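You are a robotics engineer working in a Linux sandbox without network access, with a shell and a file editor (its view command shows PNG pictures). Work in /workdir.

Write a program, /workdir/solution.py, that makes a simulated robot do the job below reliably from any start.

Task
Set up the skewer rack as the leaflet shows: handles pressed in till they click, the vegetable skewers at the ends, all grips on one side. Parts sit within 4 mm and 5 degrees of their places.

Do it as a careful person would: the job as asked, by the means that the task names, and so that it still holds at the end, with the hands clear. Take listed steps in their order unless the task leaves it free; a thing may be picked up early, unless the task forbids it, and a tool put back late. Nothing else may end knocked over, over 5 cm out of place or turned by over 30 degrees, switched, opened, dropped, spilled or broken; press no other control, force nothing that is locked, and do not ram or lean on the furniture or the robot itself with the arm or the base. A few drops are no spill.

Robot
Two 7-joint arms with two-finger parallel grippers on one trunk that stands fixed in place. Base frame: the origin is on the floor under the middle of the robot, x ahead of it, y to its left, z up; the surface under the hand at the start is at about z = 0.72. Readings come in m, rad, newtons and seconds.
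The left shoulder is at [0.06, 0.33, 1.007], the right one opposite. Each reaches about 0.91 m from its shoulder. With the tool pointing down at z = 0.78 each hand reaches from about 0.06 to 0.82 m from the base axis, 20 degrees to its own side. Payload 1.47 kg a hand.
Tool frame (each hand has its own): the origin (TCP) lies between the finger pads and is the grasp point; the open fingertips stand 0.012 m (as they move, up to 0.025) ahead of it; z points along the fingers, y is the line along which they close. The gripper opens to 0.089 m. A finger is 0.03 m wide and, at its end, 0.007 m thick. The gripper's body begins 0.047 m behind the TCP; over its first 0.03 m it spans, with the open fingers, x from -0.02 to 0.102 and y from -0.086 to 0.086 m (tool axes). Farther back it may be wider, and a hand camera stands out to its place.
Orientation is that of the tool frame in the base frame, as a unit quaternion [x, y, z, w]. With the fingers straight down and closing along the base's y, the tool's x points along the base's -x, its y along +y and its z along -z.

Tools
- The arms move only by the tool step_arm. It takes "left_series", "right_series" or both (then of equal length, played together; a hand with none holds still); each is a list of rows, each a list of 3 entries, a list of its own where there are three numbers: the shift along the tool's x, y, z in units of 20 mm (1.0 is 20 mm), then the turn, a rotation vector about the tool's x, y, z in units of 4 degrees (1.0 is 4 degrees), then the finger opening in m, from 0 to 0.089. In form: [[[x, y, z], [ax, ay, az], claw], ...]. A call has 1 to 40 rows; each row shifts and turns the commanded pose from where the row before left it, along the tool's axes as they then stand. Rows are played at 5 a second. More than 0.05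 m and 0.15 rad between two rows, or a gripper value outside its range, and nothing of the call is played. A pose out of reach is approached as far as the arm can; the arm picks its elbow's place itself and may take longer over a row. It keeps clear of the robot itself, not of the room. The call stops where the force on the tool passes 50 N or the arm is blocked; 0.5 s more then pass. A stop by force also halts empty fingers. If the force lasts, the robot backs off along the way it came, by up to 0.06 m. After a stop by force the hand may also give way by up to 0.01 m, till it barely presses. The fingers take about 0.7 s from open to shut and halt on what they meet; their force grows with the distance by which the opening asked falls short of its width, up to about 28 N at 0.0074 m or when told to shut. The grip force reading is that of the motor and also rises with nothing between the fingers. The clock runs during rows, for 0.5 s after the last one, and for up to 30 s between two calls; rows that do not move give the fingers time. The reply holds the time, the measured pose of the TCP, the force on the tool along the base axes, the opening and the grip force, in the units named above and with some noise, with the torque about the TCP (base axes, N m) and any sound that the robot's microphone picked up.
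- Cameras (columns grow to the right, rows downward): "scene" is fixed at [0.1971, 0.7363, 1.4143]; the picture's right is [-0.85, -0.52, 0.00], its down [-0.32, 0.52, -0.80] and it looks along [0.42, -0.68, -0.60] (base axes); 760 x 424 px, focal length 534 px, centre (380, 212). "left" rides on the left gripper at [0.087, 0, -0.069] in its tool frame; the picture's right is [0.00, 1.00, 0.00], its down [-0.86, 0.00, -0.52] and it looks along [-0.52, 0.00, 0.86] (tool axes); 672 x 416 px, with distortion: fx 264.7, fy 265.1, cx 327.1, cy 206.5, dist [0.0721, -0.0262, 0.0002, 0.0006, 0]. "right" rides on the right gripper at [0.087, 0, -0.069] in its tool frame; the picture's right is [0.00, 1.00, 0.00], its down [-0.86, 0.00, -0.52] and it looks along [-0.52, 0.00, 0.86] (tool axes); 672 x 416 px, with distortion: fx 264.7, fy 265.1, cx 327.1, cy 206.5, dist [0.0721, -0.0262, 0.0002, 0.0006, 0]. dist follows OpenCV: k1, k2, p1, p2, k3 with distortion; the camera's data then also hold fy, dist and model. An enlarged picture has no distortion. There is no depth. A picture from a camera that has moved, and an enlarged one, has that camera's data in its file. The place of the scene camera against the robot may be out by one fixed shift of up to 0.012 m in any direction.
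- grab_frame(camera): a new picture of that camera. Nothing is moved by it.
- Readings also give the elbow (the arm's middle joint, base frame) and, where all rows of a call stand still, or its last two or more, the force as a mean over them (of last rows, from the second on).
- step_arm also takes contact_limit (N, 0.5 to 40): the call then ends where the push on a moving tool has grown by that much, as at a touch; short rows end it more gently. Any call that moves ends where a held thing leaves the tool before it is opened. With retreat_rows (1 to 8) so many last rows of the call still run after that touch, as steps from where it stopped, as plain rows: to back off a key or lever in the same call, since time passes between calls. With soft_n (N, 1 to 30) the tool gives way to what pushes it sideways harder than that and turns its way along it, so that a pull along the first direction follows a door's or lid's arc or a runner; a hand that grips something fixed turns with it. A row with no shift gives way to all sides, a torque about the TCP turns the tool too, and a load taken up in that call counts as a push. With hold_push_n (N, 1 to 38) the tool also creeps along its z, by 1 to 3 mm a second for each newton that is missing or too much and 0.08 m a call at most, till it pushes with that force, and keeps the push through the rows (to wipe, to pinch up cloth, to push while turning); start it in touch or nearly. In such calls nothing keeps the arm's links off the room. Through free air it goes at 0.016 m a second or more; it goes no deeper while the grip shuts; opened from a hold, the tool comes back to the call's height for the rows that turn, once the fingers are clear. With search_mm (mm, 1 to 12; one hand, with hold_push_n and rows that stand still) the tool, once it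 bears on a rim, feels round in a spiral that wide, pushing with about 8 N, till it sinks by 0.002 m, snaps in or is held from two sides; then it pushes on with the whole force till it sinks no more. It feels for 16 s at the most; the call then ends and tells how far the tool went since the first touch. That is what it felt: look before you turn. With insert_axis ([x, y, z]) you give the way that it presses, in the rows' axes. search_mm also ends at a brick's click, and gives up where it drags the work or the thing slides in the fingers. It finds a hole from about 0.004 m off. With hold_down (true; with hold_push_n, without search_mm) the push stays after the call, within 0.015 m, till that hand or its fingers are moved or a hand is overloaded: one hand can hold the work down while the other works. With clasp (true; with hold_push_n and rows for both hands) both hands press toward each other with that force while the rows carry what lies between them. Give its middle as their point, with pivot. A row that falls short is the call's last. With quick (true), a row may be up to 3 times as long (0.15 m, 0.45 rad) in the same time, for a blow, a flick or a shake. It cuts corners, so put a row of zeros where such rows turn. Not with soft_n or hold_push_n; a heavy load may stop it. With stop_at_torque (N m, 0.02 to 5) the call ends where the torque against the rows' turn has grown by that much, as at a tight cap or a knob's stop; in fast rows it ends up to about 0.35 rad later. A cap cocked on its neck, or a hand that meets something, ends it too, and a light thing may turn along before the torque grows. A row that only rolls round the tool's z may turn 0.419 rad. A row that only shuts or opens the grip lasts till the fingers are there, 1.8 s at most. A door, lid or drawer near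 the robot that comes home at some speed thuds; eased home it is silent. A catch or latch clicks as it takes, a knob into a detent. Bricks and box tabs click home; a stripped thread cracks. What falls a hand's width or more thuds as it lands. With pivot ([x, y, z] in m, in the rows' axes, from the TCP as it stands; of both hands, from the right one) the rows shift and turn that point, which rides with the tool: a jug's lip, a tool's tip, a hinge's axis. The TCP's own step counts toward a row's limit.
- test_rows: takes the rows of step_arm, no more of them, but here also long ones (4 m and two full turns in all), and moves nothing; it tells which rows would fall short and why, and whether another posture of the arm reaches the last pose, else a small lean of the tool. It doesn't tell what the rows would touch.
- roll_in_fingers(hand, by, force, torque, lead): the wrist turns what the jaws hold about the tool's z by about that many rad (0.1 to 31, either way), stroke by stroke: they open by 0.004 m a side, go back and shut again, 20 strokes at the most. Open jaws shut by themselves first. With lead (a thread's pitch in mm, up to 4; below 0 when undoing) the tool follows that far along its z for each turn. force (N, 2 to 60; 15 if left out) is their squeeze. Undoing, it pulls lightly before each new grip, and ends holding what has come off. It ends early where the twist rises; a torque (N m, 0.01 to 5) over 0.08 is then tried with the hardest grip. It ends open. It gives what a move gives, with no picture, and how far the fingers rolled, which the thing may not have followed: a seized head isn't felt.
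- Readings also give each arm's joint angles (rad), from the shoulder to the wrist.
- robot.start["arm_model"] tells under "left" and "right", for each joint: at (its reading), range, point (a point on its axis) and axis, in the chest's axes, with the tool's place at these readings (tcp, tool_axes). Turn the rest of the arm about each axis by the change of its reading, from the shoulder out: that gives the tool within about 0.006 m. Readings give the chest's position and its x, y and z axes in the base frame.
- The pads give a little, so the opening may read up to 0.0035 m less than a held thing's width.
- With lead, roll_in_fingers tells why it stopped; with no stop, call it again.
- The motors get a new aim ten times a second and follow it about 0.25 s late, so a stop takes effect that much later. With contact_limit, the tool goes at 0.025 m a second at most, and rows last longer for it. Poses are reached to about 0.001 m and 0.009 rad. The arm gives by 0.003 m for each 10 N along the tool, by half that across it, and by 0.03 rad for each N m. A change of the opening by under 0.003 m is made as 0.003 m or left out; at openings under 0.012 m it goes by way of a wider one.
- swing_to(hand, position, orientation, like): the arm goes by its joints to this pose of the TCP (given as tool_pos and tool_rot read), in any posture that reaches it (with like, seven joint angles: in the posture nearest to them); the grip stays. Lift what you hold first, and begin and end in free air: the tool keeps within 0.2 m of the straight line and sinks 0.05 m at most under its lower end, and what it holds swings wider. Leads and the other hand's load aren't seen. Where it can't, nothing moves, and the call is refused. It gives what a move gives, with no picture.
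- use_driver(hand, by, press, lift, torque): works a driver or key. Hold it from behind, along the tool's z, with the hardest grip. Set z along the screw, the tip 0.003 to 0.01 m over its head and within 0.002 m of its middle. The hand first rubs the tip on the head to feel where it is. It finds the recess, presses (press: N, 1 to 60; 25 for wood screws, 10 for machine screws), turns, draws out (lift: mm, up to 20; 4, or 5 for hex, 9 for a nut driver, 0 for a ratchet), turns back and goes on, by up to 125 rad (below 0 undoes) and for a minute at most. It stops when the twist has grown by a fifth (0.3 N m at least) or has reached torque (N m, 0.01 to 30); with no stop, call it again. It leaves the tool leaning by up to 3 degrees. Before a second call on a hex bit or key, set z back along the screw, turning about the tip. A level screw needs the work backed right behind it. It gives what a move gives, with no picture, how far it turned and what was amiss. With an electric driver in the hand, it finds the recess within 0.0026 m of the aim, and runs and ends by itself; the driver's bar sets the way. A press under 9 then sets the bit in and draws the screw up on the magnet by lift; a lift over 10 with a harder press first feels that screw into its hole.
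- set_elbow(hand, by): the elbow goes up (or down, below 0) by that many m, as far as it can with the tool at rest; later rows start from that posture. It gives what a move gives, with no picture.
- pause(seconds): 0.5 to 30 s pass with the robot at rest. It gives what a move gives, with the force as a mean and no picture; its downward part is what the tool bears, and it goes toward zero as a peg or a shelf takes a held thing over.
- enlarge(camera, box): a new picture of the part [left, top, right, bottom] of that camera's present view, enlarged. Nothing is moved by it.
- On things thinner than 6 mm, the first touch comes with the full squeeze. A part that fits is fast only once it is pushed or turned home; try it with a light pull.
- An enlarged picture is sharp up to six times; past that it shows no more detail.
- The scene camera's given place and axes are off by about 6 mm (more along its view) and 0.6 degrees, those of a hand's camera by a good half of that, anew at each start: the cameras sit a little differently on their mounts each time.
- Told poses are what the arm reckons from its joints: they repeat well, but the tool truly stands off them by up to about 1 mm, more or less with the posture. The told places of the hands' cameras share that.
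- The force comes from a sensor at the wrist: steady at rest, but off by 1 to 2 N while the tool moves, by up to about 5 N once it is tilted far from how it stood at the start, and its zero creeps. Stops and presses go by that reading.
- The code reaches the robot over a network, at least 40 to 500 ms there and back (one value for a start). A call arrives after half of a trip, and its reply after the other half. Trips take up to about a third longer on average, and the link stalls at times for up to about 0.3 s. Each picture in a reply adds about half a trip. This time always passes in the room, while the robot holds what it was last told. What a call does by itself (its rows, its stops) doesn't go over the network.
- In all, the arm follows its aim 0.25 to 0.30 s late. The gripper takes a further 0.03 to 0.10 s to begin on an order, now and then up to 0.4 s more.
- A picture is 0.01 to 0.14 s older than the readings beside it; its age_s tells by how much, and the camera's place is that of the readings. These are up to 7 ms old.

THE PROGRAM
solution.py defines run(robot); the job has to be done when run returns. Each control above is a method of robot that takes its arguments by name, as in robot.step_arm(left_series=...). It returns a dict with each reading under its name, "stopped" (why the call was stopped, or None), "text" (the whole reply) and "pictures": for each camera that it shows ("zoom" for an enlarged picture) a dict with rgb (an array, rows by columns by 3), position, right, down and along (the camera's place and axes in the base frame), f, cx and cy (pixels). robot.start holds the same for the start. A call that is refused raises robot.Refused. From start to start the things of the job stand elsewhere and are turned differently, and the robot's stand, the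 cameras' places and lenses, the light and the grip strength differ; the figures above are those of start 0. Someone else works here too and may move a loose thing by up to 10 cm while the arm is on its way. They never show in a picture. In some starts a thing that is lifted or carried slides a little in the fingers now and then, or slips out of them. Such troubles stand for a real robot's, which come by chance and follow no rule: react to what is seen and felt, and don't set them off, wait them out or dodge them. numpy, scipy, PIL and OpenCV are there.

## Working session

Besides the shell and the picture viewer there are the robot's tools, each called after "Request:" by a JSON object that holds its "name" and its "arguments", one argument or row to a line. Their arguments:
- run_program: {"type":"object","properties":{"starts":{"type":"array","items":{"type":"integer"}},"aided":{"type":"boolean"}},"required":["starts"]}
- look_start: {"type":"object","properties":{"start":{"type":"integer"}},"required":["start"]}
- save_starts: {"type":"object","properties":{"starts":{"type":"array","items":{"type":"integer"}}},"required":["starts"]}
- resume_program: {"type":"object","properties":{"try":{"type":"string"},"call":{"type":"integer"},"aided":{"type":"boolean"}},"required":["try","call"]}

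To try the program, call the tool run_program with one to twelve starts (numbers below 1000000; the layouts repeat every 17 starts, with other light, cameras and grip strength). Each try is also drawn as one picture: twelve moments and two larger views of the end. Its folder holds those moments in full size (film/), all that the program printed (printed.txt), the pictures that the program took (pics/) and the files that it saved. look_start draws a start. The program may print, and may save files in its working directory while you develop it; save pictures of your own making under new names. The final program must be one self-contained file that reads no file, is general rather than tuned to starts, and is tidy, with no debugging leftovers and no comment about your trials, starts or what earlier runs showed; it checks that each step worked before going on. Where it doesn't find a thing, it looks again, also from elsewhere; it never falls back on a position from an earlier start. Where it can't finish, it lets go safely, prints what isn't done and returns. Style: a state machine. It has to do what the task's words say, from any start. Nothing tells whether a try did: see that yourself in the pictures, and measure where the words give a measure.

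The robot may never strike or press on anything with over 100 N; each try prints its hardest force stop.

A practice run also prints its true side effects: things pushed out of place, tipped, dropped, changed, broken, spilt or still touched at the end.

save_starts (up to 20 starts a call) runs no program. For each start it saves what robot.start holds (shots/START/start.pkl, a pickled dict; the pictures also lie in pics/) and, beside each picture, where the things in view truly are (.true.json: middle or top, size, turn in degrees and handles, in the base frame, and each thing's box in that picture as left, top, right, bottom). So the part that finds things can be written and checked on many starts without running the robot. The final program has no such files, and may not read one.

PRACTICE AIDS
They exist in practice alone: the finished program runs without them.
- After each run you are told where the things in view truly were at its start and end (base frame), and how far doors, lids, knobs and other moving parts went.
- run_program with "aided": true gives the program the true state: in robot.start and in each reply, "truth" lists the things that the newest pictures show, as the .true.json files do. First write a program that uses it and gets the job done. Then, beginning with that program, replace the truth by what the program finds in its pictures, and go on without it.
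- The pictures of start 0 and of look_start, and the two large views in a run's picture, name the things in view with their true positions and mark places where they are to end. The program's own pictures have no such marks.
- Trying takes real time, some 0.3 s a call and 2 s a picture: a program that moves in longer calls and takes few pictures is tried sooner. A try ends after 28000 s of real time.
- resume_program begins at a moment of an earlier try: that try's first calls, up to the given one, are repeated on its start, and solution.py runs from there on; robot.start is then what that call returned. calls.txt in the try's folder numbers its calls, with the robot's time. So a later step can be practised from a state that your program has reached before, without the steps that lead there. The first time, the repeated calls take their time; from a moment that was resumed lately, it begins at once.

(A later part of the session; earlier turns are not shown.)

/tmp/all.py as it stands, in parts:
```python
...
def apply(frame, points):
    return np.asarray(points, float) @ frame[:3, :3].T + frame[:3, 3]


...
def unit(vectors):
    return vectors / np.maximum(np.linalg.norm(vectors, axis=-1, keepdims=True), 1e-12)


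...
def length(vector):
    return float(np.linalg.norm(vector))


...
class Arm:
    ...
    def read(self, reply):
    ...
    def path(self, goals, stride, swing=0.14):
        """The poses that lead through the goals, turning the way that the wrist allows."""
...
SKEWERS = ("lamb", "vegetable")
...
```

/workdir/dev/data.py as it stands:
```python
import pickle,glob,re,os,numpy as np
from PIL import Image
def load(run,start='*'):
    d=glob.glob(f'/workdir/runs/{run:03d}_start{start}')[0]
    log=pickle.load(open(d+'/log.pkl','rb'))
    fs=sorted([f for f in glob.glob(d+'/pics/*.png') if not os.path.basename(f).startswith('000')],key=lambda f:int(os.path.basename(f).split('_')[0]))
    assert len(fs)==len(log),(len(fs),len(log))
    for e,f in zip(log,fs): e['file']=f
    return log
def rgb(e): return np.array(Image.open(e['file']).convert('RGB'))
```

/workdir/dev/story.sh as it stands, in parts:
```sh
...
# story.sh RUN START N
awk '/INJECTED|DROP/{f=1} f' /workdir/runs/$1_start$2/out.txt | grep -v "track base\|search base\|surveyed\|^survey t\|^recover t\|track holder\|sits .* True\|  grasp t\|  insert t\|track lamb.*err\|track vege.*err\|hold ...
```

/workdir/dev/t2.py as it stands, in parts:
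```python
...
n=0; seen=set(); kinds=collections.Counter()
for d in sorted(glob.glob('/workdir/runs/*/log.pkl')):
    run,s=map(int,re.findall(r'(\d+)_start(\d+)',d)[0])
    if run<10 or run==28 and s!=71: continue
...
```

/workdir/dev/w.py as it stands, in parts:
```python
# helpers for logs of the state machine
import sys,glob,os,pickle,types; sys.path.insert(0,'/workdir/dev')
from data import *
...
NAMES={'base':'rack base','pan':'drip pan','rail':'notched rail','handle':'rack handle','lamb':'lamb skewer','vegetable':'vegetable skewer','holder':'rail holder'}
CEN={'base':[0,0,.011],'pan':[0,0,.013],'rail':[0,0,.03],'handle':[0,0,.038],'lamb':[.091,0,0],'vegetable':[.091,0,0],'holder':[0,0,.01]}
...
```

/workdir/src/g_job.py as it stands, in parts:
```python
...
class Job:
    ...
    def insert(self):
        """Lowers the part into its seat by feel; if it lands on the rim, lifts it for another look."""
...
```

View /workdir/v/a.png

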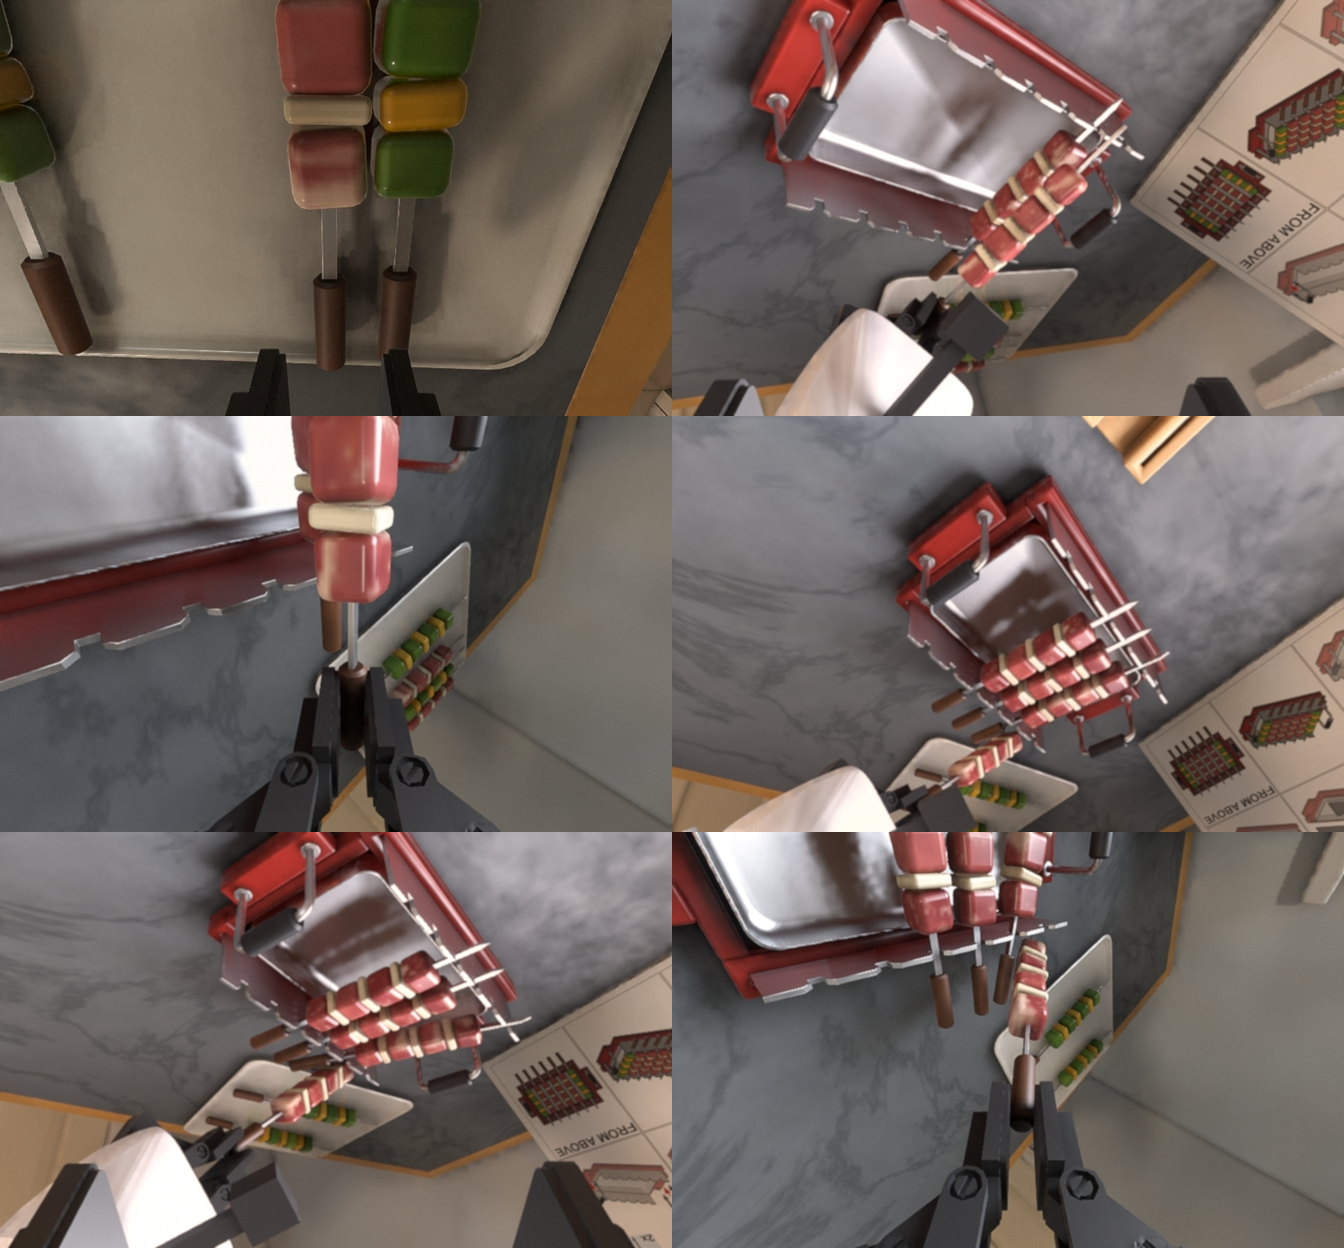

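```bash
cd /workdir; cat > dev/t5.py <<'E'
import sys,glob,re; sys.path.insert(0,'/workdir/dev')
from w import *
n=0; out=[]; runs=0; drops=[]
for d in sorted(glob.glob('/workdir/runs/*/log.pkl')):
    run,s=map(int,re.findall(r'(\d+)_start(\d+)',d)[0])
    if run<12: continue
    try: L=pickle.load(open(d,'rb'))
    except Exception: continue
    if not isinstance(L,list) or not L or not isinstance(L[0],dict) or 'tag' not in L[0]: continue
    runs+=1
    for a,b in zip(L,L[1:]):
        if a['tag']=='carry' and b['tag']=='align' and b.get('kind') in SKEWERS:
            n+=1; T=b['tools'][b['worker']][0]; P=T@b['held']; c=apply(P,CEN['lamb']); g=P[:3,3]
            tr=[t for t in b['truth']+a['truth'][:0] if NAMES[b['kind']] in t['name'] and t['centre'][2]>0.785]
            if not tr: out.append((99,run,s)); continue
            t=min(tr,key=lambda t:length(c-t['centre'])); sag=np.degrees(np.arccos(unit(t['centre']-g)@P[:3,0]))
            if sag>4.5: out.append((round(sag),run,s))
    txt=open(d.replace('log.pkl','out.txt')).read()
    for m in re.finditer(r'STOPPED stopped in row (\d+) \((\w+) hand\): the held thing left.*?\n(?:.*\n){0,4}?\s+DROP (\w+)',txt):
        if 'INJECTED' not in m.group(0): drops.append((m.group(3),run,s))
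print(runs,'runs',n,'skewer carries'); print(sorted(out)); print(drops)
E
python dev/t5.py
```

```text
96 runs 460 skewer carries
[(5, 20, 67), (5, 28, 74), (5, 28, 74), (6, 26, 59), (6, 26, 59), (6, 28, 74), (7, 26, 59), (8, 14, 63), (8, 26, 59), (8, 26, 59), (9, 20, 74), (9, 28, 67), (10, 24, 67), (11, 24, 71), (12, 26, 59), (12, 29, 71), (13, 13, 35), (13, 20, 71), (13, 28, 74), (14, 20, 67), (84, 29, 71), (87, 29, 71), (94, 29, 71)]
[('lamb', 16, 53), ('rail', 16, 64), ('pan', 24, 67), ('rail', 24, 79), ('rail', 24, 80), ('lamb', 26, 54), ('rail', 26, 60), ('lamb', 26, 60), ('lamb', 29, 71), ('lamb', 29, 71)]
```

```bash
cd /workdir && ls && wc -l src/*.py && cat src/e_plan.py
```

```text
build.sh
dev
mont.py
pics
runs
shots
solution.py
src
src_v1
src_v2
src_v3
src_v4
src_v5
start0
summ.py
v
   90 src/a_geom.py
  186 src/b_arm.py
  258 src/c_dims.py
  217 src/d1_view.py
  135 src/d2_fit.py
   45 src/e2_views.py
  128 src/e_plan.py
  269 src/f_bench.py
  500 src/g_job.py
 1828 total
# -------------------------------------------------------------------------- how to hold a part

def wall_hold(x, y, top, depth, flip, pitch):
    """The tool's pose on an upright wall; the pads' lowest corner is this deep below its top."""
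    frame = pose(x, y, top - depth + PAD_HALF_WIDTH * abs(np.sin(pitch)), flip, 0, np.pi)
    return frame @ pose(x=0.4 * depth * np.sin(pitch), pitch=pitch) @ pose(z=-FINGERTIP)


def bar_hold(x, z, overlap, flip, pitch, roll):
    """The tool's pose on a level bar; the fingertips reach this far past its axis."""
    return pose(x, 0, z, flip, 0, np.pi + roll) @ pose(pitch=pitch) @ pose(z=overlap - FINGERTIP)


def holds(kind, fallen):
    """The ways to hold a part for seating it, as (cost, pose of the tool in the part's frame).

    A part that has fallen may call for awkward ones.
    """
    flips, found = (0.0, np.pi), []
    if kind == "pan":
        for side, flip, pitch, x in itertools.product((-1, 1), flips, range(0, 45, 5), (0, 0.02, 0.04)):
            depth = 0.017 + 0.005 * np.sin(pitch * DEG)
            hold = wall_hold(-x * np.cos(flip), side * 0.057, PAN[2], depth, flip, pitch * DEG)
            found.append(((pitch / 25) ** 2 + (x / 0.025) ** 2, hold))
    elif kind == "rail":
        for flip, pitch, x in itertools.product(flips, range(-10, 40, 5), (0, -0.03, 0.03) if fallen else (0,)):
            found.append(((pitch / 20) ** 2 + (x / 0.03) ** 2, wall_hold(x, 0, RAIL[2], 0.029, flip, pitch * DEG)))
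    elif kind == "handle":
        for flip, pitch, roll in itertools.product(flips, range(-10, 25, 5), range(-30, 35, 5)):
            hold = bar_hold(0, HANDLE_GRIP_HEIGHT, 0.019, flip, pitch * DEG, roll * DEG)
            found.append(((pitch / 15) ** 2 + (roll / 15) ** 2, hold))
    else:
        for flip, pitch, roll in itertools.product(flips[:1 + fallen], range(-16 * fallen, 20, 4), range(-16, 20, 4)):
            overlap = 0.009 - PAD_HALF_WIDTH * abs(np.sin(pitch * DEG)) - 0.018 * abs(np.sin(roll * DEG))
            if overlap > 0.0038:
                hold = bar_hold(0.002, 0, overlap, flip, pitch * DEG, roll * DEG)
                found.append(((pitch / 12) ** 2 + (roll / 12) ** 2 + flip, hold))
    return sorted(found, key=lambda entry: entry[0])


def flat_holds(kind):
    """The ways to pick up what lies on its side: a rail by its edges, a handle by a post."""
    found = []
    for face, flip, side in itertools.product((-1, 1), (0, np.pi), (-1, 1)):
        onto = pose(roll=face * np.pi / 2) @ pose(yaw=flip)
        if kind == "rail":
            found += [((x / 0.04) ** 2, pose(side * x, 0, RAIL[2] / 2) @ onto @ pose(z=-0.0135)) for x in (0.03, 0.05)]
        else:
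            for z, pitch, roll in itertools.product((0.035, 0.047), (-20, 0, 20), (-25, 0, 25)):
                lean = pose(yaw=np.pi / 2, roll=roll * DEG) @ pose(pitch=pitch * DEG)
                hold = pose(side * HOLE[1], 0, z) @ onto @ lean @ pose(z=0.007 - FINGERTIP)
                found.append(((pitch / 20) ** 2 + (roll / 20) ** 2 + 20 * z, hold))
    return found


def meeting_places(giver):
    """Poses in the air at which a part leans toward the arm that is to take it over, as (cost, pose)."""
    return [(0, pose(0.46, 0, TABLE + 0.19, yaw * DEG, 0, giver.sign * 45 * DEG) @ pose(yaw=flip))
            for yaw, flip in itertools.product((0, -20, 20), (0, np.pi))]


def base_holds():
    """The ways to take the base by one of its walls."""
    sides = [wall_hold(0, y, BASE[2], 0.011, flip, pitch * DEG)
             for y, flip, pitch in itertools.product((-SLOT_Y, SLOT_Y), (0, np.pi), (0, 10))]
    ends = [pose(x, yaw=np.pi / 2) @ wall_hold(0, 0, BASE[2], 0.011, flip, 0)
            for x, flip in itertools.product((-0.122, 0.122), (0, np.pi))]
    return sides + ends


def leaflet_steps(base, left, right):
    """The parts in the leaflet's order, each with the poses on the base that it may have.

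    Of two like parts the far one comes first, and the skewers' grips face the right arm.
    """
    def far_first(points, arm):
        return sorted(points, key=lambda point: -length(apply(base, point) - arm.shoulder))

    floor, flips = RECESS[2], (0, np.pi)
    steps = [("pan", [pose(0, 0, floor, flip) for flip in flips])]
    for point in far_first([(0, -SLOT_Y, floor), (0, SLOT_Y, floor)], left):
        steps.append(("rail", [pose(*point, flip) for flip in flips]))
    for point in far_first([(-HOLE[0], 0, 0.009), (HOLE[0], 0, 0.009)], left):
        steps.append(("handle", [pose(*point, flip - np.pi / 2) for flip in flips]))
    side = far_first([-Y, Y], right)[1][1]
    for kind, notches in (("lamb", NOTCHES[1:-1]), ("vegetable", (NOTCHES[0], NOTCHES[-1]))):
        for point in far_first([(x, side * np.mean(FOOD), 0.058) for x in notches], right):
            steps.append((kind, [pose(*point, -side * np.pi / 2)]))
    return steps


def lead_in(goal):
    """The pose from which the open fingers slide onto a hold, as nearly from above as they can."""
    return shifted(goal, 0.032 * unit(UP - goal[2, 1] * goal[:3, 1]))


def effort(arm, frame):
    """The strain of working at a pose and just above it."""
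    return max(arm.strain(frame), arm.strain(raised(frame, 0.08))) if frame[2, 2] < -0.5 else np.inf


def obstacles(bodies):
    """Points all through the bodies."""
    return np.vstack([np.zeros((0, 3))] + [apply(body.pose, body.model.filling()) for body in bodies])


def crowding(hand, frame, around):
    """A cost for how many of the points around, and how much of the table, lie within the hand at a pose."""
    lowest = min(apply(frame, list(itertools.product(*box.T)))[:, 2].min() for box in hand.boxes)
    return 2 * np.sqrt(Body(hand, frame).contains(around, 0.001).sum()) + 1000 * max(0.0, TABLE - lowest)


def best_plan(arm, ways, opening, source, places, around_source, around_places, misses=()):
    """The cost of the best way to take a part from its source to one of the places, its hold and that place.

    Ways and places come with their own costs. It shuns the tool's poses at which the part has been missed.
    """
    hand, plans = hand_model(opening, with_camera=True), [(np.inf, None, None)]
    for cost, hold in ways:
        grasp = source @ hold
        cost += effort(arm, grasp) + sum(3 for miss in misses if length(between(miss, grasp) / doubt(15, 12)) < 1)
        if np.isfinite(cost):
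            cost += crowding(hand, grasp, around_source)
            for further, place in places:
                strain = further + effort(arm, place @ hold) + 0.1 * abs(arm.twist(place @ hold) - arm.twist(grasp))
                if np.isfinite(strain):
                    plans.append((cost + strain + crowding(hand, place @ hold, around_places), hold, place))
    return min(plans, key=lambda plan: plan[0])
```

```bash
cd /workdir && cat src/g_job.py
```

```text
# -------------------------------------------------------------------------------------- the job

@dataclass(frozen=True)
class Handling:
    name: str
    opening: float       # of the fingers on their way to the part
    release: float       # of the fingers as they let it go
    thickness: float     # what they read while they hold it
    pinch: float         # how far ahead of the TCP they hold it
    mouth: float         # its height over the seat as it meets the rim
    entered: float       # its height over the seat once it is surely past the rim
    lowest: float        # how low the fingers can take it
    slide: np.ndarray    # how far it may lie off in the fingers
    play: np.ndarray     # how far it may sit off its seat

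    def is_between(self, arm):
        """Whether the shut fingers read as they do with the part between them."""
        return abs(arm.width - self.thickness) < max(0.0018, 0.25 * self.thickness)


HANDLING = {
    "pan": Handling("drip pan", 0.024, 0.016, 0.003, 0.014, 0.016, 0.011, 0.005,
                    doubt((3, 0.5, 3), (5, 3, 0.7)), doubt(3.7, (3.5, 2.5, 4))),
    "rail": Handling("rail", 0.024, 0.020, 0.003, 0.010, 0.014, 0.008, -0.003,
                     doubt((3, 0.3, 3), (0.7, 3, 0.3)), doubt(3.7, (7, 2.5, 2))),
    "handle": Handling("handle", 0.038, 0.036, 0.0155, 0.006, 0.013, 0.007, -0.003,
                       doubt((2.5, 0.3, 2), (4, 3, 0.7)), doubt(3.7, 5)),
    **{kind: Handling(f"{kind} skewer", 0.028, 0.023, 0.0107, 0.016, 0.011, 0.008, -0.003,
                      doubt((3, 0.3, 2), (2, 3, 0.7)), doubt((3, 3.7, 5), (20, 3.5, 3))) for kind in SKEWERS}}
FLAT_HANDLING = {"rail": replace(HANDLING["rail"], opening=0.076, release=0.076, thickness=0.059, pinch=0.015),
                 "handle": replace(HANDLING["handle"], opening=0.018, release=0.024, thickness=0.005, pinch=0.018)}
# A skewer that has fallen may lie on its blade's edge. Let go halfway between flat and on edge, it tips flat.
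TIPS = ((0, -45 * DEG), (0, 45 * DEG), (1, -39 * DEG), (1, 39 * DEG), (4.5, 0.0))    # cost and roll
ASIDES = (0.0, -0.006, 0.006)    # of the open fingers, so that one fits between two skewers that lie close
SAG = 22 * DEG           # how far a skewer may sink in the fingers on its way
STANDBY = 0.09           # how high over its post the watching hand waits for a skewer to pass
HOVER = 0.011            # above the rim, while the cameras measure
EASY_REACH = 0.752       # from the left shoulder to the far handle, seen from above
LONGEST_PULL = 0.044     # on the base
SIDE_STEPS = 0.0012 * np.array([0 * X, 0 * X, Y, -Y, X, -X])    # off the seat, for one insertion after another
SIDEWAYS_GIVE = 0.00022  # how far to yield for each newton
HEAVIEST = 4.6           # newtons; no part weighs more
PATIENCE = 8             # setbacks for one step of the leaflet


class Job:
    """The state machine. Each state is a method that returns the next one.

    After calibrate, survey and make_room, each part goes through choose, approach, grasp, lift,
    carry, align, insert, press (handles only), let_go and check. A last survey inspects the skewers before
    finish. A setback leads to recover; too many lead to give_up. A part that has fallen goes through
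    seek and reach instead of approach, and through hand_over if it lay on its side.
    """

    def __init__(self, robot):
        self.bench, self.refusal = Bench(robot), robot.Refused
        self.steps = []                 # the kinds and seats of the leaflet, in its order
        self.part = self.worker = self.hold = self.seat = None
        self.tip = 0.0                  # the roll at which the part is to be let go
        self.relay = None               # where the other hand takes the part over, and its hold
        self.held = None                # the pose of the part in the tool's frame, while it is held
        self.misses = []                # the tool's poses at which the part could not be taken
        self.tare = np.zeros(3)
        self.surveyed = False           # whether the rack has been surveyed since it was last touched
        self.setbacks = collections.Counter()
        self.approaches = self.insertions = 0

    def run(self):
        state = self.calibrate
        while state is not None:
            try:
                state = state()
            except (Setback, self.refusal) as trouble:
                state = self.set_back(f"{state.__name__}: {trouble}")

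    def set_back(self, reason):
        print(reason)
        self.setbacks[len(self.todo)] += 1
        return self.recover if self.setbacks[len(self.todo)] <= PATIENCE else self.give_up

    @property
    def todo(self):
        return [(kind, seats) for kind, seats in self.steps
                if not any(seat is part.seat for seat in seats for part in self.bench.parts)]

    @property
    def handling(self):
        return (FLAT_HANDLING if self.relay else HANDLING)[self.part.kind]

    def aim(self, height=0.0):
        """The tool's pose that has the held part so high over its seat."""
        return raised(self.bench.base @ self.seat @ pose(roll=self.tip) @ inverse(self.held), height)

    def take(self, held):
        """Notes how the part lies in the fingers, or that they are empty."""
        self.held, self.worker.cargo = held, []
        if held is not None:
            sags = (0, SAG) if self.part.kind in SKEWERS else (0,)
            self.worker.cargo = np.vstack([apply(held @ pose(pitch=sag), self.part.model.corners) for sag in sags])

    def is_holding(self):
        return self.held is not None and self.handling.is_between(self.worker)

    def keep_hold(self):
        if not self.is_holding():
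            raise Setback(f"the {self.handling.name} has left the fingers")

    def sits(self, kind, seat, body):
        """Whether a fitted body shows a part in its seat."""
        return np.all(abs(between(self.bench.base @ seat, body.pose)) < HANDLING[kind].play)

    def calibrate(self):
        for arm in self.bench.arms:
            self.bench.adjust_camera(arm)
        return self.survey

    def survey(self):
        """Measures the base's pose, and whether the skewers and the latest part sit in their seats."""
        bench = self.bench
        if not bench.calibrated:
            arms = bench.arms
        elif self.held is not None:
            arms = [self.worker.other]
        else:
            arms = [bench.right if not self.todo or self.todo[0][0] in SKEWERS else bench.left]
        views = bench.survey(arms)
        self.surveyed = True
        for part in bench.parts:
            if part.seat is None or not (part.kind in SKEWERS or part is self.part):
                continue
            others = [Body(bench.model("base", part), bench.base)]
            body, score = refine(views, part.model, bench.base @ part.seat, 0.8 * HANDLING[part.kind].play, others)
            if score < FAINT or not self.sits(part.kind, part.seat, body):
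                part.seat, part.pose, part.fallen = None, body.pose, True
                return self.set_back(f"survey: the {HANDLING[part.kind].name} is not in its seat")
        if self.held is not None:
            return self.carry
        return self.choose if self.steps else self.make_room

    def make_room(self):
        """Lays out the steps, and draws the base a little closer if its far end is beyond easy reach."""
        bench, arm = self.bench, self.bench.left
        ends = apply(bench.base, [(-HOLE[0], 0, 0), (HOLE[0], 0, 0)])
        excess = np.linalg.norm((ends - arm.shoulder)[:, :2], axis=1).max() - EASY_REACH
        if excess < 0:
            self.steps = leaflet_steps(bench.base, *bench.arms)
            return self.choose
        self.worker, self.surveyed = arm, False
        way = unit((arm.shoulder * (1, 0.45, 1) - bench.base[:3, 3]) * (1, 1, 0))
        hold = bench.base @ min(base_holds(), key=lambda hold: effort(arm, bench.base @ hold)
                                + 3 * abs(np.cross(unit(bench.base[:3, :3] @ hold[:3, 3] * (1, 1, 0)), way)[2]))
        bench.make_way(arm, hold)
        arm.opening = 0.055
        arm.travel(raised(hold, 0.04))
        if bench.base_has_moved(bench.look(arm)):
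            raise Setback("the base is not where it was")
        if arm.feel(hold, 4) and arm.pose[2, 3] > hold[2, 3] + 0.004:
            raise Setback("the fingers met something above the base")
        arm.grip(0)
        self.steps = leaflet_steps(bench.base, *bench.arms)
        arm.nudge(way * min(excess + 0.025, LONGEST_PULL), stride=0.006)
        arm.grip(0.055)
        arm.rise(0.11)
        return self.survey

    def choose(self):
        """Picks the next part, and looks for it if its place is not known."""
        bench, todo = self.bench, self.todo
        if not todo:
            return self.finish if self.surveyed else self.survey
        if bench.holder is None:
            bench.move_holder(bench.locate("holder"))
        kind = todo[0][0]
        spare = [part for part in bench.parts if part.kind == kind and part.seat is None]
        if not spare:
            spare = [Part(kind, frame) for frame in bench.search(kind, sum(wanted == kind for wanted, _ in todo))]
            spare = spare or [Part(kind, pose(*AREAS[FIRST_LOOK[kind]], TABLE), fallen=True)]
            bench.parts += spare
        self.part = min(spare, key=lambda part: (not part.fallen, length(part.pose[:2, 3] - bench.base[:2, 3])))
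        self.relay, self.approaches = None, 0
        return self.seek if self.part.fallen else self.approach

    def plan(self):
        """Settles which arm takes the part, how it holds it and which way round it is seated."""
        bench, part, seats, plans = self.bench, self.part, self.todo[0][1], []
        ways, opening = holds(part.kind, part.fallen), HANDLING[part.kind].opening
        rolled = part.fallen and part.kind in SKEWERS and gap(part.model, part.pose, bench.base @ seats[0]) > 0.025
        endings = list(itertools.product(seats, TIPS if rolled else [(0, 0.0)]))
        places = [(cost, bench.base @ seat @ pose(roll=tip)) for seat, (cost, tip) in endings]
        around, beside_seat = obstacles(bench.fixtures(part) + bench.loose(part)), obstacles(bench.rack())
        for arm in sorted(bench.arms, key=lambda arm: length(part.pose[:3, 3] - arm.shoulder)):
            if arm.sign * part.pose[1, 3] < -FAR_SIDE:
                continue
            cost, hold, place = best_plan(arm, ways, opening, part.pose, places, around, beside_seat, self.misses)
            plans.append((cost, hold, place, arm, None))
            if not part.fallen and np.isfinite(cost):
                break
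            if part.fallen and part.kind in FLAT_HANDLING:
                flat = FLAT_HANDLING[part.kind]
                cost, hold, meeting = best_plan(arm, flat_holds(part.kind), flat.opening, part.pose,
                                                meeting_places(arm), around, obstacles([]), self.misses)
                if np.isfinite(cost):
                    giver = apply(meeting @ hold, hand_model(flat.thickness, with_camera=True).filling(0.004))
                    further, second, place = best_plan(arm.other, ways, opening, meeting, places, giver, beside_seat)
                    plans.append((cost + further + 3, hold, place, arm, (meeting, second)))
        cost, self.hold, place, self.worker, self.relay = min(plans, key=lambda plan: plan[0])
        if not np.isfinite(cost):
            raise Setback(f"no arm can take the {self.handling.name} to its seat")
        self.seat, (_, self.tip) = next(ending for ending, (_, each) in zip(endings, places) if each is place)

    def seek(self):
        """Looks for a part that has fallen: where it got lost, and then all over the table."""
        bench, part, seats = self.bench, self.part, self.todo[0][1]
        first = apply(part.pose, part.model.middle) if part.lost is None else part.lost
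        for place in [first, *sorted(ALL_OVER, key=lambda place: length(place - first[:2]))[:9]]:
            body = bench.find_fallen(part, place, seats[0])
            if body is not None:
                part.pose, part.lost = body.pose, None
                if part.kind != "handle":
                    part.seat = next((seat for seat in seats if self.sits(part.kind, seat, body)), None)
                return self.reach if part.seat is None else self.survey
        raise Setback(f"the {self.handling.name} is nowhere to be seen")

    def reach(self):
        """Comes down slowly over a part that has fallen."""
        self.plan()
        worker, goal = self.worker, self.part.pose @ self.hold
        self.bench.make_way(worker, goal)
        worker.opening = self.handling.opening
        worker.travel(raised(lead_in(goal), 0.06), slack=0.04)
        if worker.feel(lead_in(goal), 4):
            self.misses.append(goal)
            raise Setback(f"the hand met something above the {self.handling.name}")
        return self.grasp

    def approach(self):
        """Comes down over the part and looks at it from two heights; begins anew if it has been moved."""
        bench, part, views = self.bench, self.part, []
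        self.approaches += 1
        if self.approaches > 4:
            raise Setback(f"the views of the {self.handling.name} do not agree")
        self.plan()
        bench.make_way(self.worker, part.pose @ self.hold)
        self.worker.opening = self.handling.opening
        self.worker.travel(raised(part.pose @ self.hold, 0.11), slack=0.04)
        for height in (0.11, 0.04):
            if views:
                self.worker.go(raised(part.pose @ self.hold, height))
            views.append(bench.look(self.worker, None if height > 0.1 else apply(part.pose, part.model.corners)))
            earlier = part.pose
            bench.track_part(views[-1], part)
            if gap(part.model, earlier, part.pose) > (0.02 if height > 0.1 else 0.008):
                return self.approach
        body = Body(part.model, part.pose, RESTING if part.slot is None else IN_SLOT)
        level = footprint(part.pose) @ LYING[part.kind]
        if gap(part.model, level, part.pose) < 0.004:
            body = Body(part.model, level, doubt((4, 4, 0.4), (0.2, 0.2, 2)))
        fit(views, [body], bench.fixtures(part))
        part.pose = body.pose
        return self.grasp

    def close_on(self, arm, frame, hold, handling):
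        """Feels the way to a hold on a part and shuts the fingers; gives the part's pose in the tool's frame."""
        goal = frame @ hold
        arm.go(lead_in(goal))
        if arm.feel(goal, 4):
            if arm.pose[2, 3] > goal[2, 3] + 0.004:
                raise Setback(f"the fingers met something above the {handling.name}")
            arm.nudge(0.0015 * UP)
        arm.grip(0)
        if not handling.is_between(arm):
            raise Setback(f"the fingers missed the {handling.name}")
        return shifted(inverse(hold), -between(goal, arm.pose)[:3] * (1, 0, 1))

    def grasp(self):
        """Takes the part; a skewer with the fingers where they have most room, and elsewhere after a miss."""
        frames = [self.part.pose @ pose(y=aside) for aside in (ASIDES if self.part.kind in SKEWERS else (0.0,))]
        hand, around = hand_model(self.handling.opening, with_camera=False), obstacles(self.bench.loose(self.part))
        frames.sort(key=lambda frame: crowding(hand, frame @ self.hold, around))
        frame = frames[len(self.misses) % len(frames)]
        self.misses.append(self.part.pose @ self.hold)
        self.tare, self.surveyed = self.worker.force, False
        self.take(self.close_on(self.worker, frame, self.hold, self.handling))
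        return self.lift

    def lift(self):
        """Lifts the part a little, and sets it down again if something else comes along."""
        worker, start = self.worker, self.worker.pose
        self.part.slot = None
        worker.go(raised(start, 0.03), stride=0.015)
        if -self.push()[2] > HEAVIEST:
            worker.go(start, stride=0.005)
            worker.grip(self.handling.release)
            raise Setback(f"something hangs on the {self.handling.name}")
        self.misses, self.insertions = [], 0
        if self.part.fallen:
            self.bench.park(worker)
        return self.carry

    def hand_over(self):
        """Holds the part out, and has the other hand take it the way that it can be seated."""
        bench, part, giver, taker = self.bench, self.part, self.worker, self.worker.other
        (meeting, hold), handling = self.relay, HANDLING[part.kind]
        bench.park(taker)
        giver.travel(meeting @ inverse(self.held), stride=0.03)
        taker.opening, views = handling.opening, []
        try:
            for back in (0.11, 0.05):
                taker.go(giver.pose @ self.held @ hold @ pose(z=-back))
                self.keep_hold()
                views += [bench.look(arm, apply(giver.pose, giver.cargo)) for arm in (giver, taker)]
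                pinch = apply(inverse(self.held), self.handling.pinch * Z)
                body = refine(views, part.model, giver.pose @ self.held, doubt(2.5, 5), pivot=pinch)[0]
                self.take(inverse(giver.pose) @ body.pose)
            held = self.close_on(taker, body.pose, hold, handling)
        except Setback:
            taker.grip(handling.opening)
            taker.go(taker.pose @ pose(z=-0.06), slack=0.04)
            raise
        giver.grip(self.handling.release)
        self.take(None)
        self.worker, self.relay, part.pose = taker, None, footprint(part.pose)
        self.take(held)
        giver.go(giver.pose @ pose(z=-0.08), stride=0.02, slack=0.04)
        bench.park(giver)
        bench.park(taker)
        return self.carry

    def post_watcher(self):
        """Brings the free hand over the post from which its camera sees the seat from the side; gives that post."""
        watcher, place = self.worker.other, self.bench.base @ self.seat
        watcher.opening = WIDE_OPEN
        target = np.r_[apply(place, self.part.model.corners).mean(axis=0)[:2], TABLE + 0.045]
        for post in side_views(watcher, self.aim(), target, place[:3, 0])[:12]:
            standby = raised(post, STANDBY * (self.part.kind in SKEWERS))
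            if watcher.can_go(*watcher.route(standby), post):
                watcher.travel(standby, slack=0.04)
                return post
        raise Setback(f"the {watcher.side} arm finds no place to watch from")

    def carry(self):
        """Takes the part over the rack and, if the base is still there, down to its seat."""
        bench, worker, part = self.bench, self.worker, self.part
        if self.relay:
            return self.hand_over
        post = self.post_watcher()
        self.keep_hold()
        worker.go(*worker.route(self.aim())[:-1], stride=0.03, slack=0.04)
        self.keep_hold()
        view = bench.look(worker.other, apply(bench.base, bench.model("base").corners))
        if not self.surveyed and bench.base_has_moved(view, [Body(part.model, worker.pose @ self.held)]):
            return self.survey
        if worker.feel(self.aim(self.handling.mouth + HOVER), 3):
            worker.go(raised(worker.pose, HOVER))
        if part.kind in SKEWERS:
            worker.other.go(post, slack=0.04)
        return self.align

    def measure(self, part):
        """Fits a part near its seat to new pictures from both hands, and gives its support."""
        bench, others = self.bench, self.bench.rack(without=self.part)
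        corners = np.vstack([part.corners(), apply(bench.base @ self.seat, part.model.corners)])
        margin = np.vstack([corners + offset for offset in 0.025 * np.vstack([np.eye(3), -np.eye(3)])])
        side, top = views = [bench.look(self.worker.other, margin), bench.look(self.worker, margin)]
        side.slip.spread, top.slip.spread = 3 * POSTURE_DOUBT, 1.5 * POSTURE_DOUBT
        rack, base = Body(bench.model("base", self.part), bench.base, SURVEYED), Body(MODELS["base"], bench.base)
        home_in([side], rack, [part])
        moved = gap(base.model, rack.pose, base.pose) > 0.008 or support([side], rack, [part]) < FAINT
        if moved and not self.surveyed:
            raise Setback("the base is not where it was")
        side.shift(rack.pose, base.pose)
        fit(views, [base], [part, *others], (0.002, 0.001), [side.slip, top.slip])
        home_in(views, part, [base, *others])
        fit(views, [base, part], others, (0.0015, 0.001, 0.001), [side.slip, top.slip])
        return support(views, part, [base, *others])

    def align(self):
        """Measures how the part lies in the fingers and brings it right over its seat."""
        worker, handling, model = self.worker, self.handling, self.part.model
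        for _ in range(4):
            worker.grip(0)
            self.keep_hold()
            part = Body(model, worker.pose @ self.held, handling.slide, apply(inverse(self.held), handling.pinch * Z))
            if self.measure(part) < TRACE:
                raise Setback(f"the {handling.name} does not show in the fingers")
            self.take(inverse(worker.pose) @ part.pose)
            goal = self.aim(handling.mouth + HOVER)
            if gap(model, part.pose, goal @ self.held) < 0.005:
                return self.insert
            worker.go(goal)
        raise Setback(f"the {handling.name} does not come to rest over its seat")

    def height(self):
        return self.worker.pose[2, 3] - self.aim()[2, 3]

    def push(self):
        return self.worker.force - self.tare

    def sink(self, depth):
        """Goes down a little, yielding to what pushes sideways; gives the move."""
        offset = np.r_[np.clip(self.push()[:2] * SIDEWAYS_GIVE, -0.002, 0.002), -depth]
        self.worker.nudge(offset)
        return offset

    def insert(self):
        """Lowers the part into its seat by feel; if it lands on the rim, lifts it for another look."""
        worker, handling = self.worker, self.handling
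        offset = (self.bench.base @ self.seat)[:3, :3] @ SIDE_STEPS[self.insertions % len(SIDE_STEPS)]
        start = shifted(self.aim(handling.mouth + 0.004), offset)
        worker.go(start)
        worker.settle(start, apply(self.held, self.part.model.corners[::2]))
        self.tare, worker.clicked, self.surveyed = worker.force, False, False
        if worker.feel(shifted(self.aim(handling.lowest), offset), 2.5, stride=0.002) and self.part.kind == "pan":
            worker.nudge(0.0015 * UP)    # so that the outer finger does not scrape on the base
        for _ in range(7):
            if self.height() < handling.lowest + 0.006 or self.push()[2] > 6:
                break
            self.sink(0.003)
        self.keep_hold()
        if self.height() < handling.entered:
            return self.press if self.part.kind == "handle" else self.let_go
        self.insertions += 1
        worker.go(raised(worker.pose, 0.008), self.aim(handling.mouth + HOVER), stride=0.008)
        if self.insertions % 3 == 0:
            raise Setback(f"the {handling.name} does not enter its seat")
        return self.align

    def press(self):
        """Presses the handle down till it clicks."""
        for _ in range(3):
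            moves = []
            while not self.worker.clicked and self.push()[2] < 41 and len(moves) < 18:
                moves.append(self.sink(0.0035 if self.push()[2] < 35 else 0.002))
            if moves:
                self.worker.nudge(-0.85 * np.sum(moves, axis=0), stride=0.008)
            if self.worker.clicked:
                return self.let_go
        raise Setback("the handle does not click")

    def let_go(self):
        """Opens the fingers and leaves. The click has told that a handle sits, but the base may have shifted."""
        self.worker.grip(self.handling.release)
        self.take(None)
        self.part.seat = self.seat
        if self.part.kind == "handle":
            self.part = None
        self.worker.rise(0.11)
        return self.survey if self.part is None else self.check

    def check(self):
        """Looks whether the part sits in its seat."""
        body = Body(self.part.model, self.bench.base @ self.seat, 0.8 * self.handling.play)
        if self.measure(body) < FAINT or not self.sits(self.part.kind, self.seat, body):
            raise Setback(f"the {self.handling.name} does not seem to sit in its seat")
        self.part = None
        return self.choose

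    def recover(self):
        """Keeps a part that is still held, or else clears the hand; then takes stock of the rack."""
        worker = self.worker
        if self.held is not None and not self.is_holding():
            self.part.fallen, self.part.lost = True, apply(worker.pose @ self.held, self.part.model.middle)
            self.take(None)
        if self.held is not None:
            self.bench.park(worker.other)
        elif worker is not None and worker.pose[2, 3] < CLEAR_HEIGHT + 0.06:
            worker.grip(worker.opening or min(worker.width + 0.016, WIDE_OPEN))
            worker.rise(0.11)
        return self.survey

    def give_up(self):
        """Sets a part that is still held down where it came from, or else right below the hand."""
        worker = self.worker
        for go_back in (True, False):
            try:
                if self.is_holding():
                    if go_back:
                        self.bench.make_way(worker, self.part.pose)
                        worker.travel(raised(self.part.pose @ inverse(self.held), 0.03), stride=0.03)
                    worker.feel(raised(worker.pose, TABLE - worker.pose[2, 3]), 5)
                    worker.grip(self.handling.release)
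                    self.take(None)
                    worker.rise(0.11)
            except (Setback, self.refusal) as trouble:
                print(f"give_up: {trouble}")
        return self.finish

    def finish(self):
        for arm in self.bench.arms:
            try:
                self.bench.park(arm)
            except (Setback, self.refusal) as trouble:
                print(f"finish: {trouble}")
        missing = [HANDLING[kind].name for kind, _ in self.todo] if self.steps else ["all parts"]
        print("Not in place: " + ", ".join(missing) if missing else "The skewer rack is set up.")
        return None


def run(robot):
    Job(robot).run()
```

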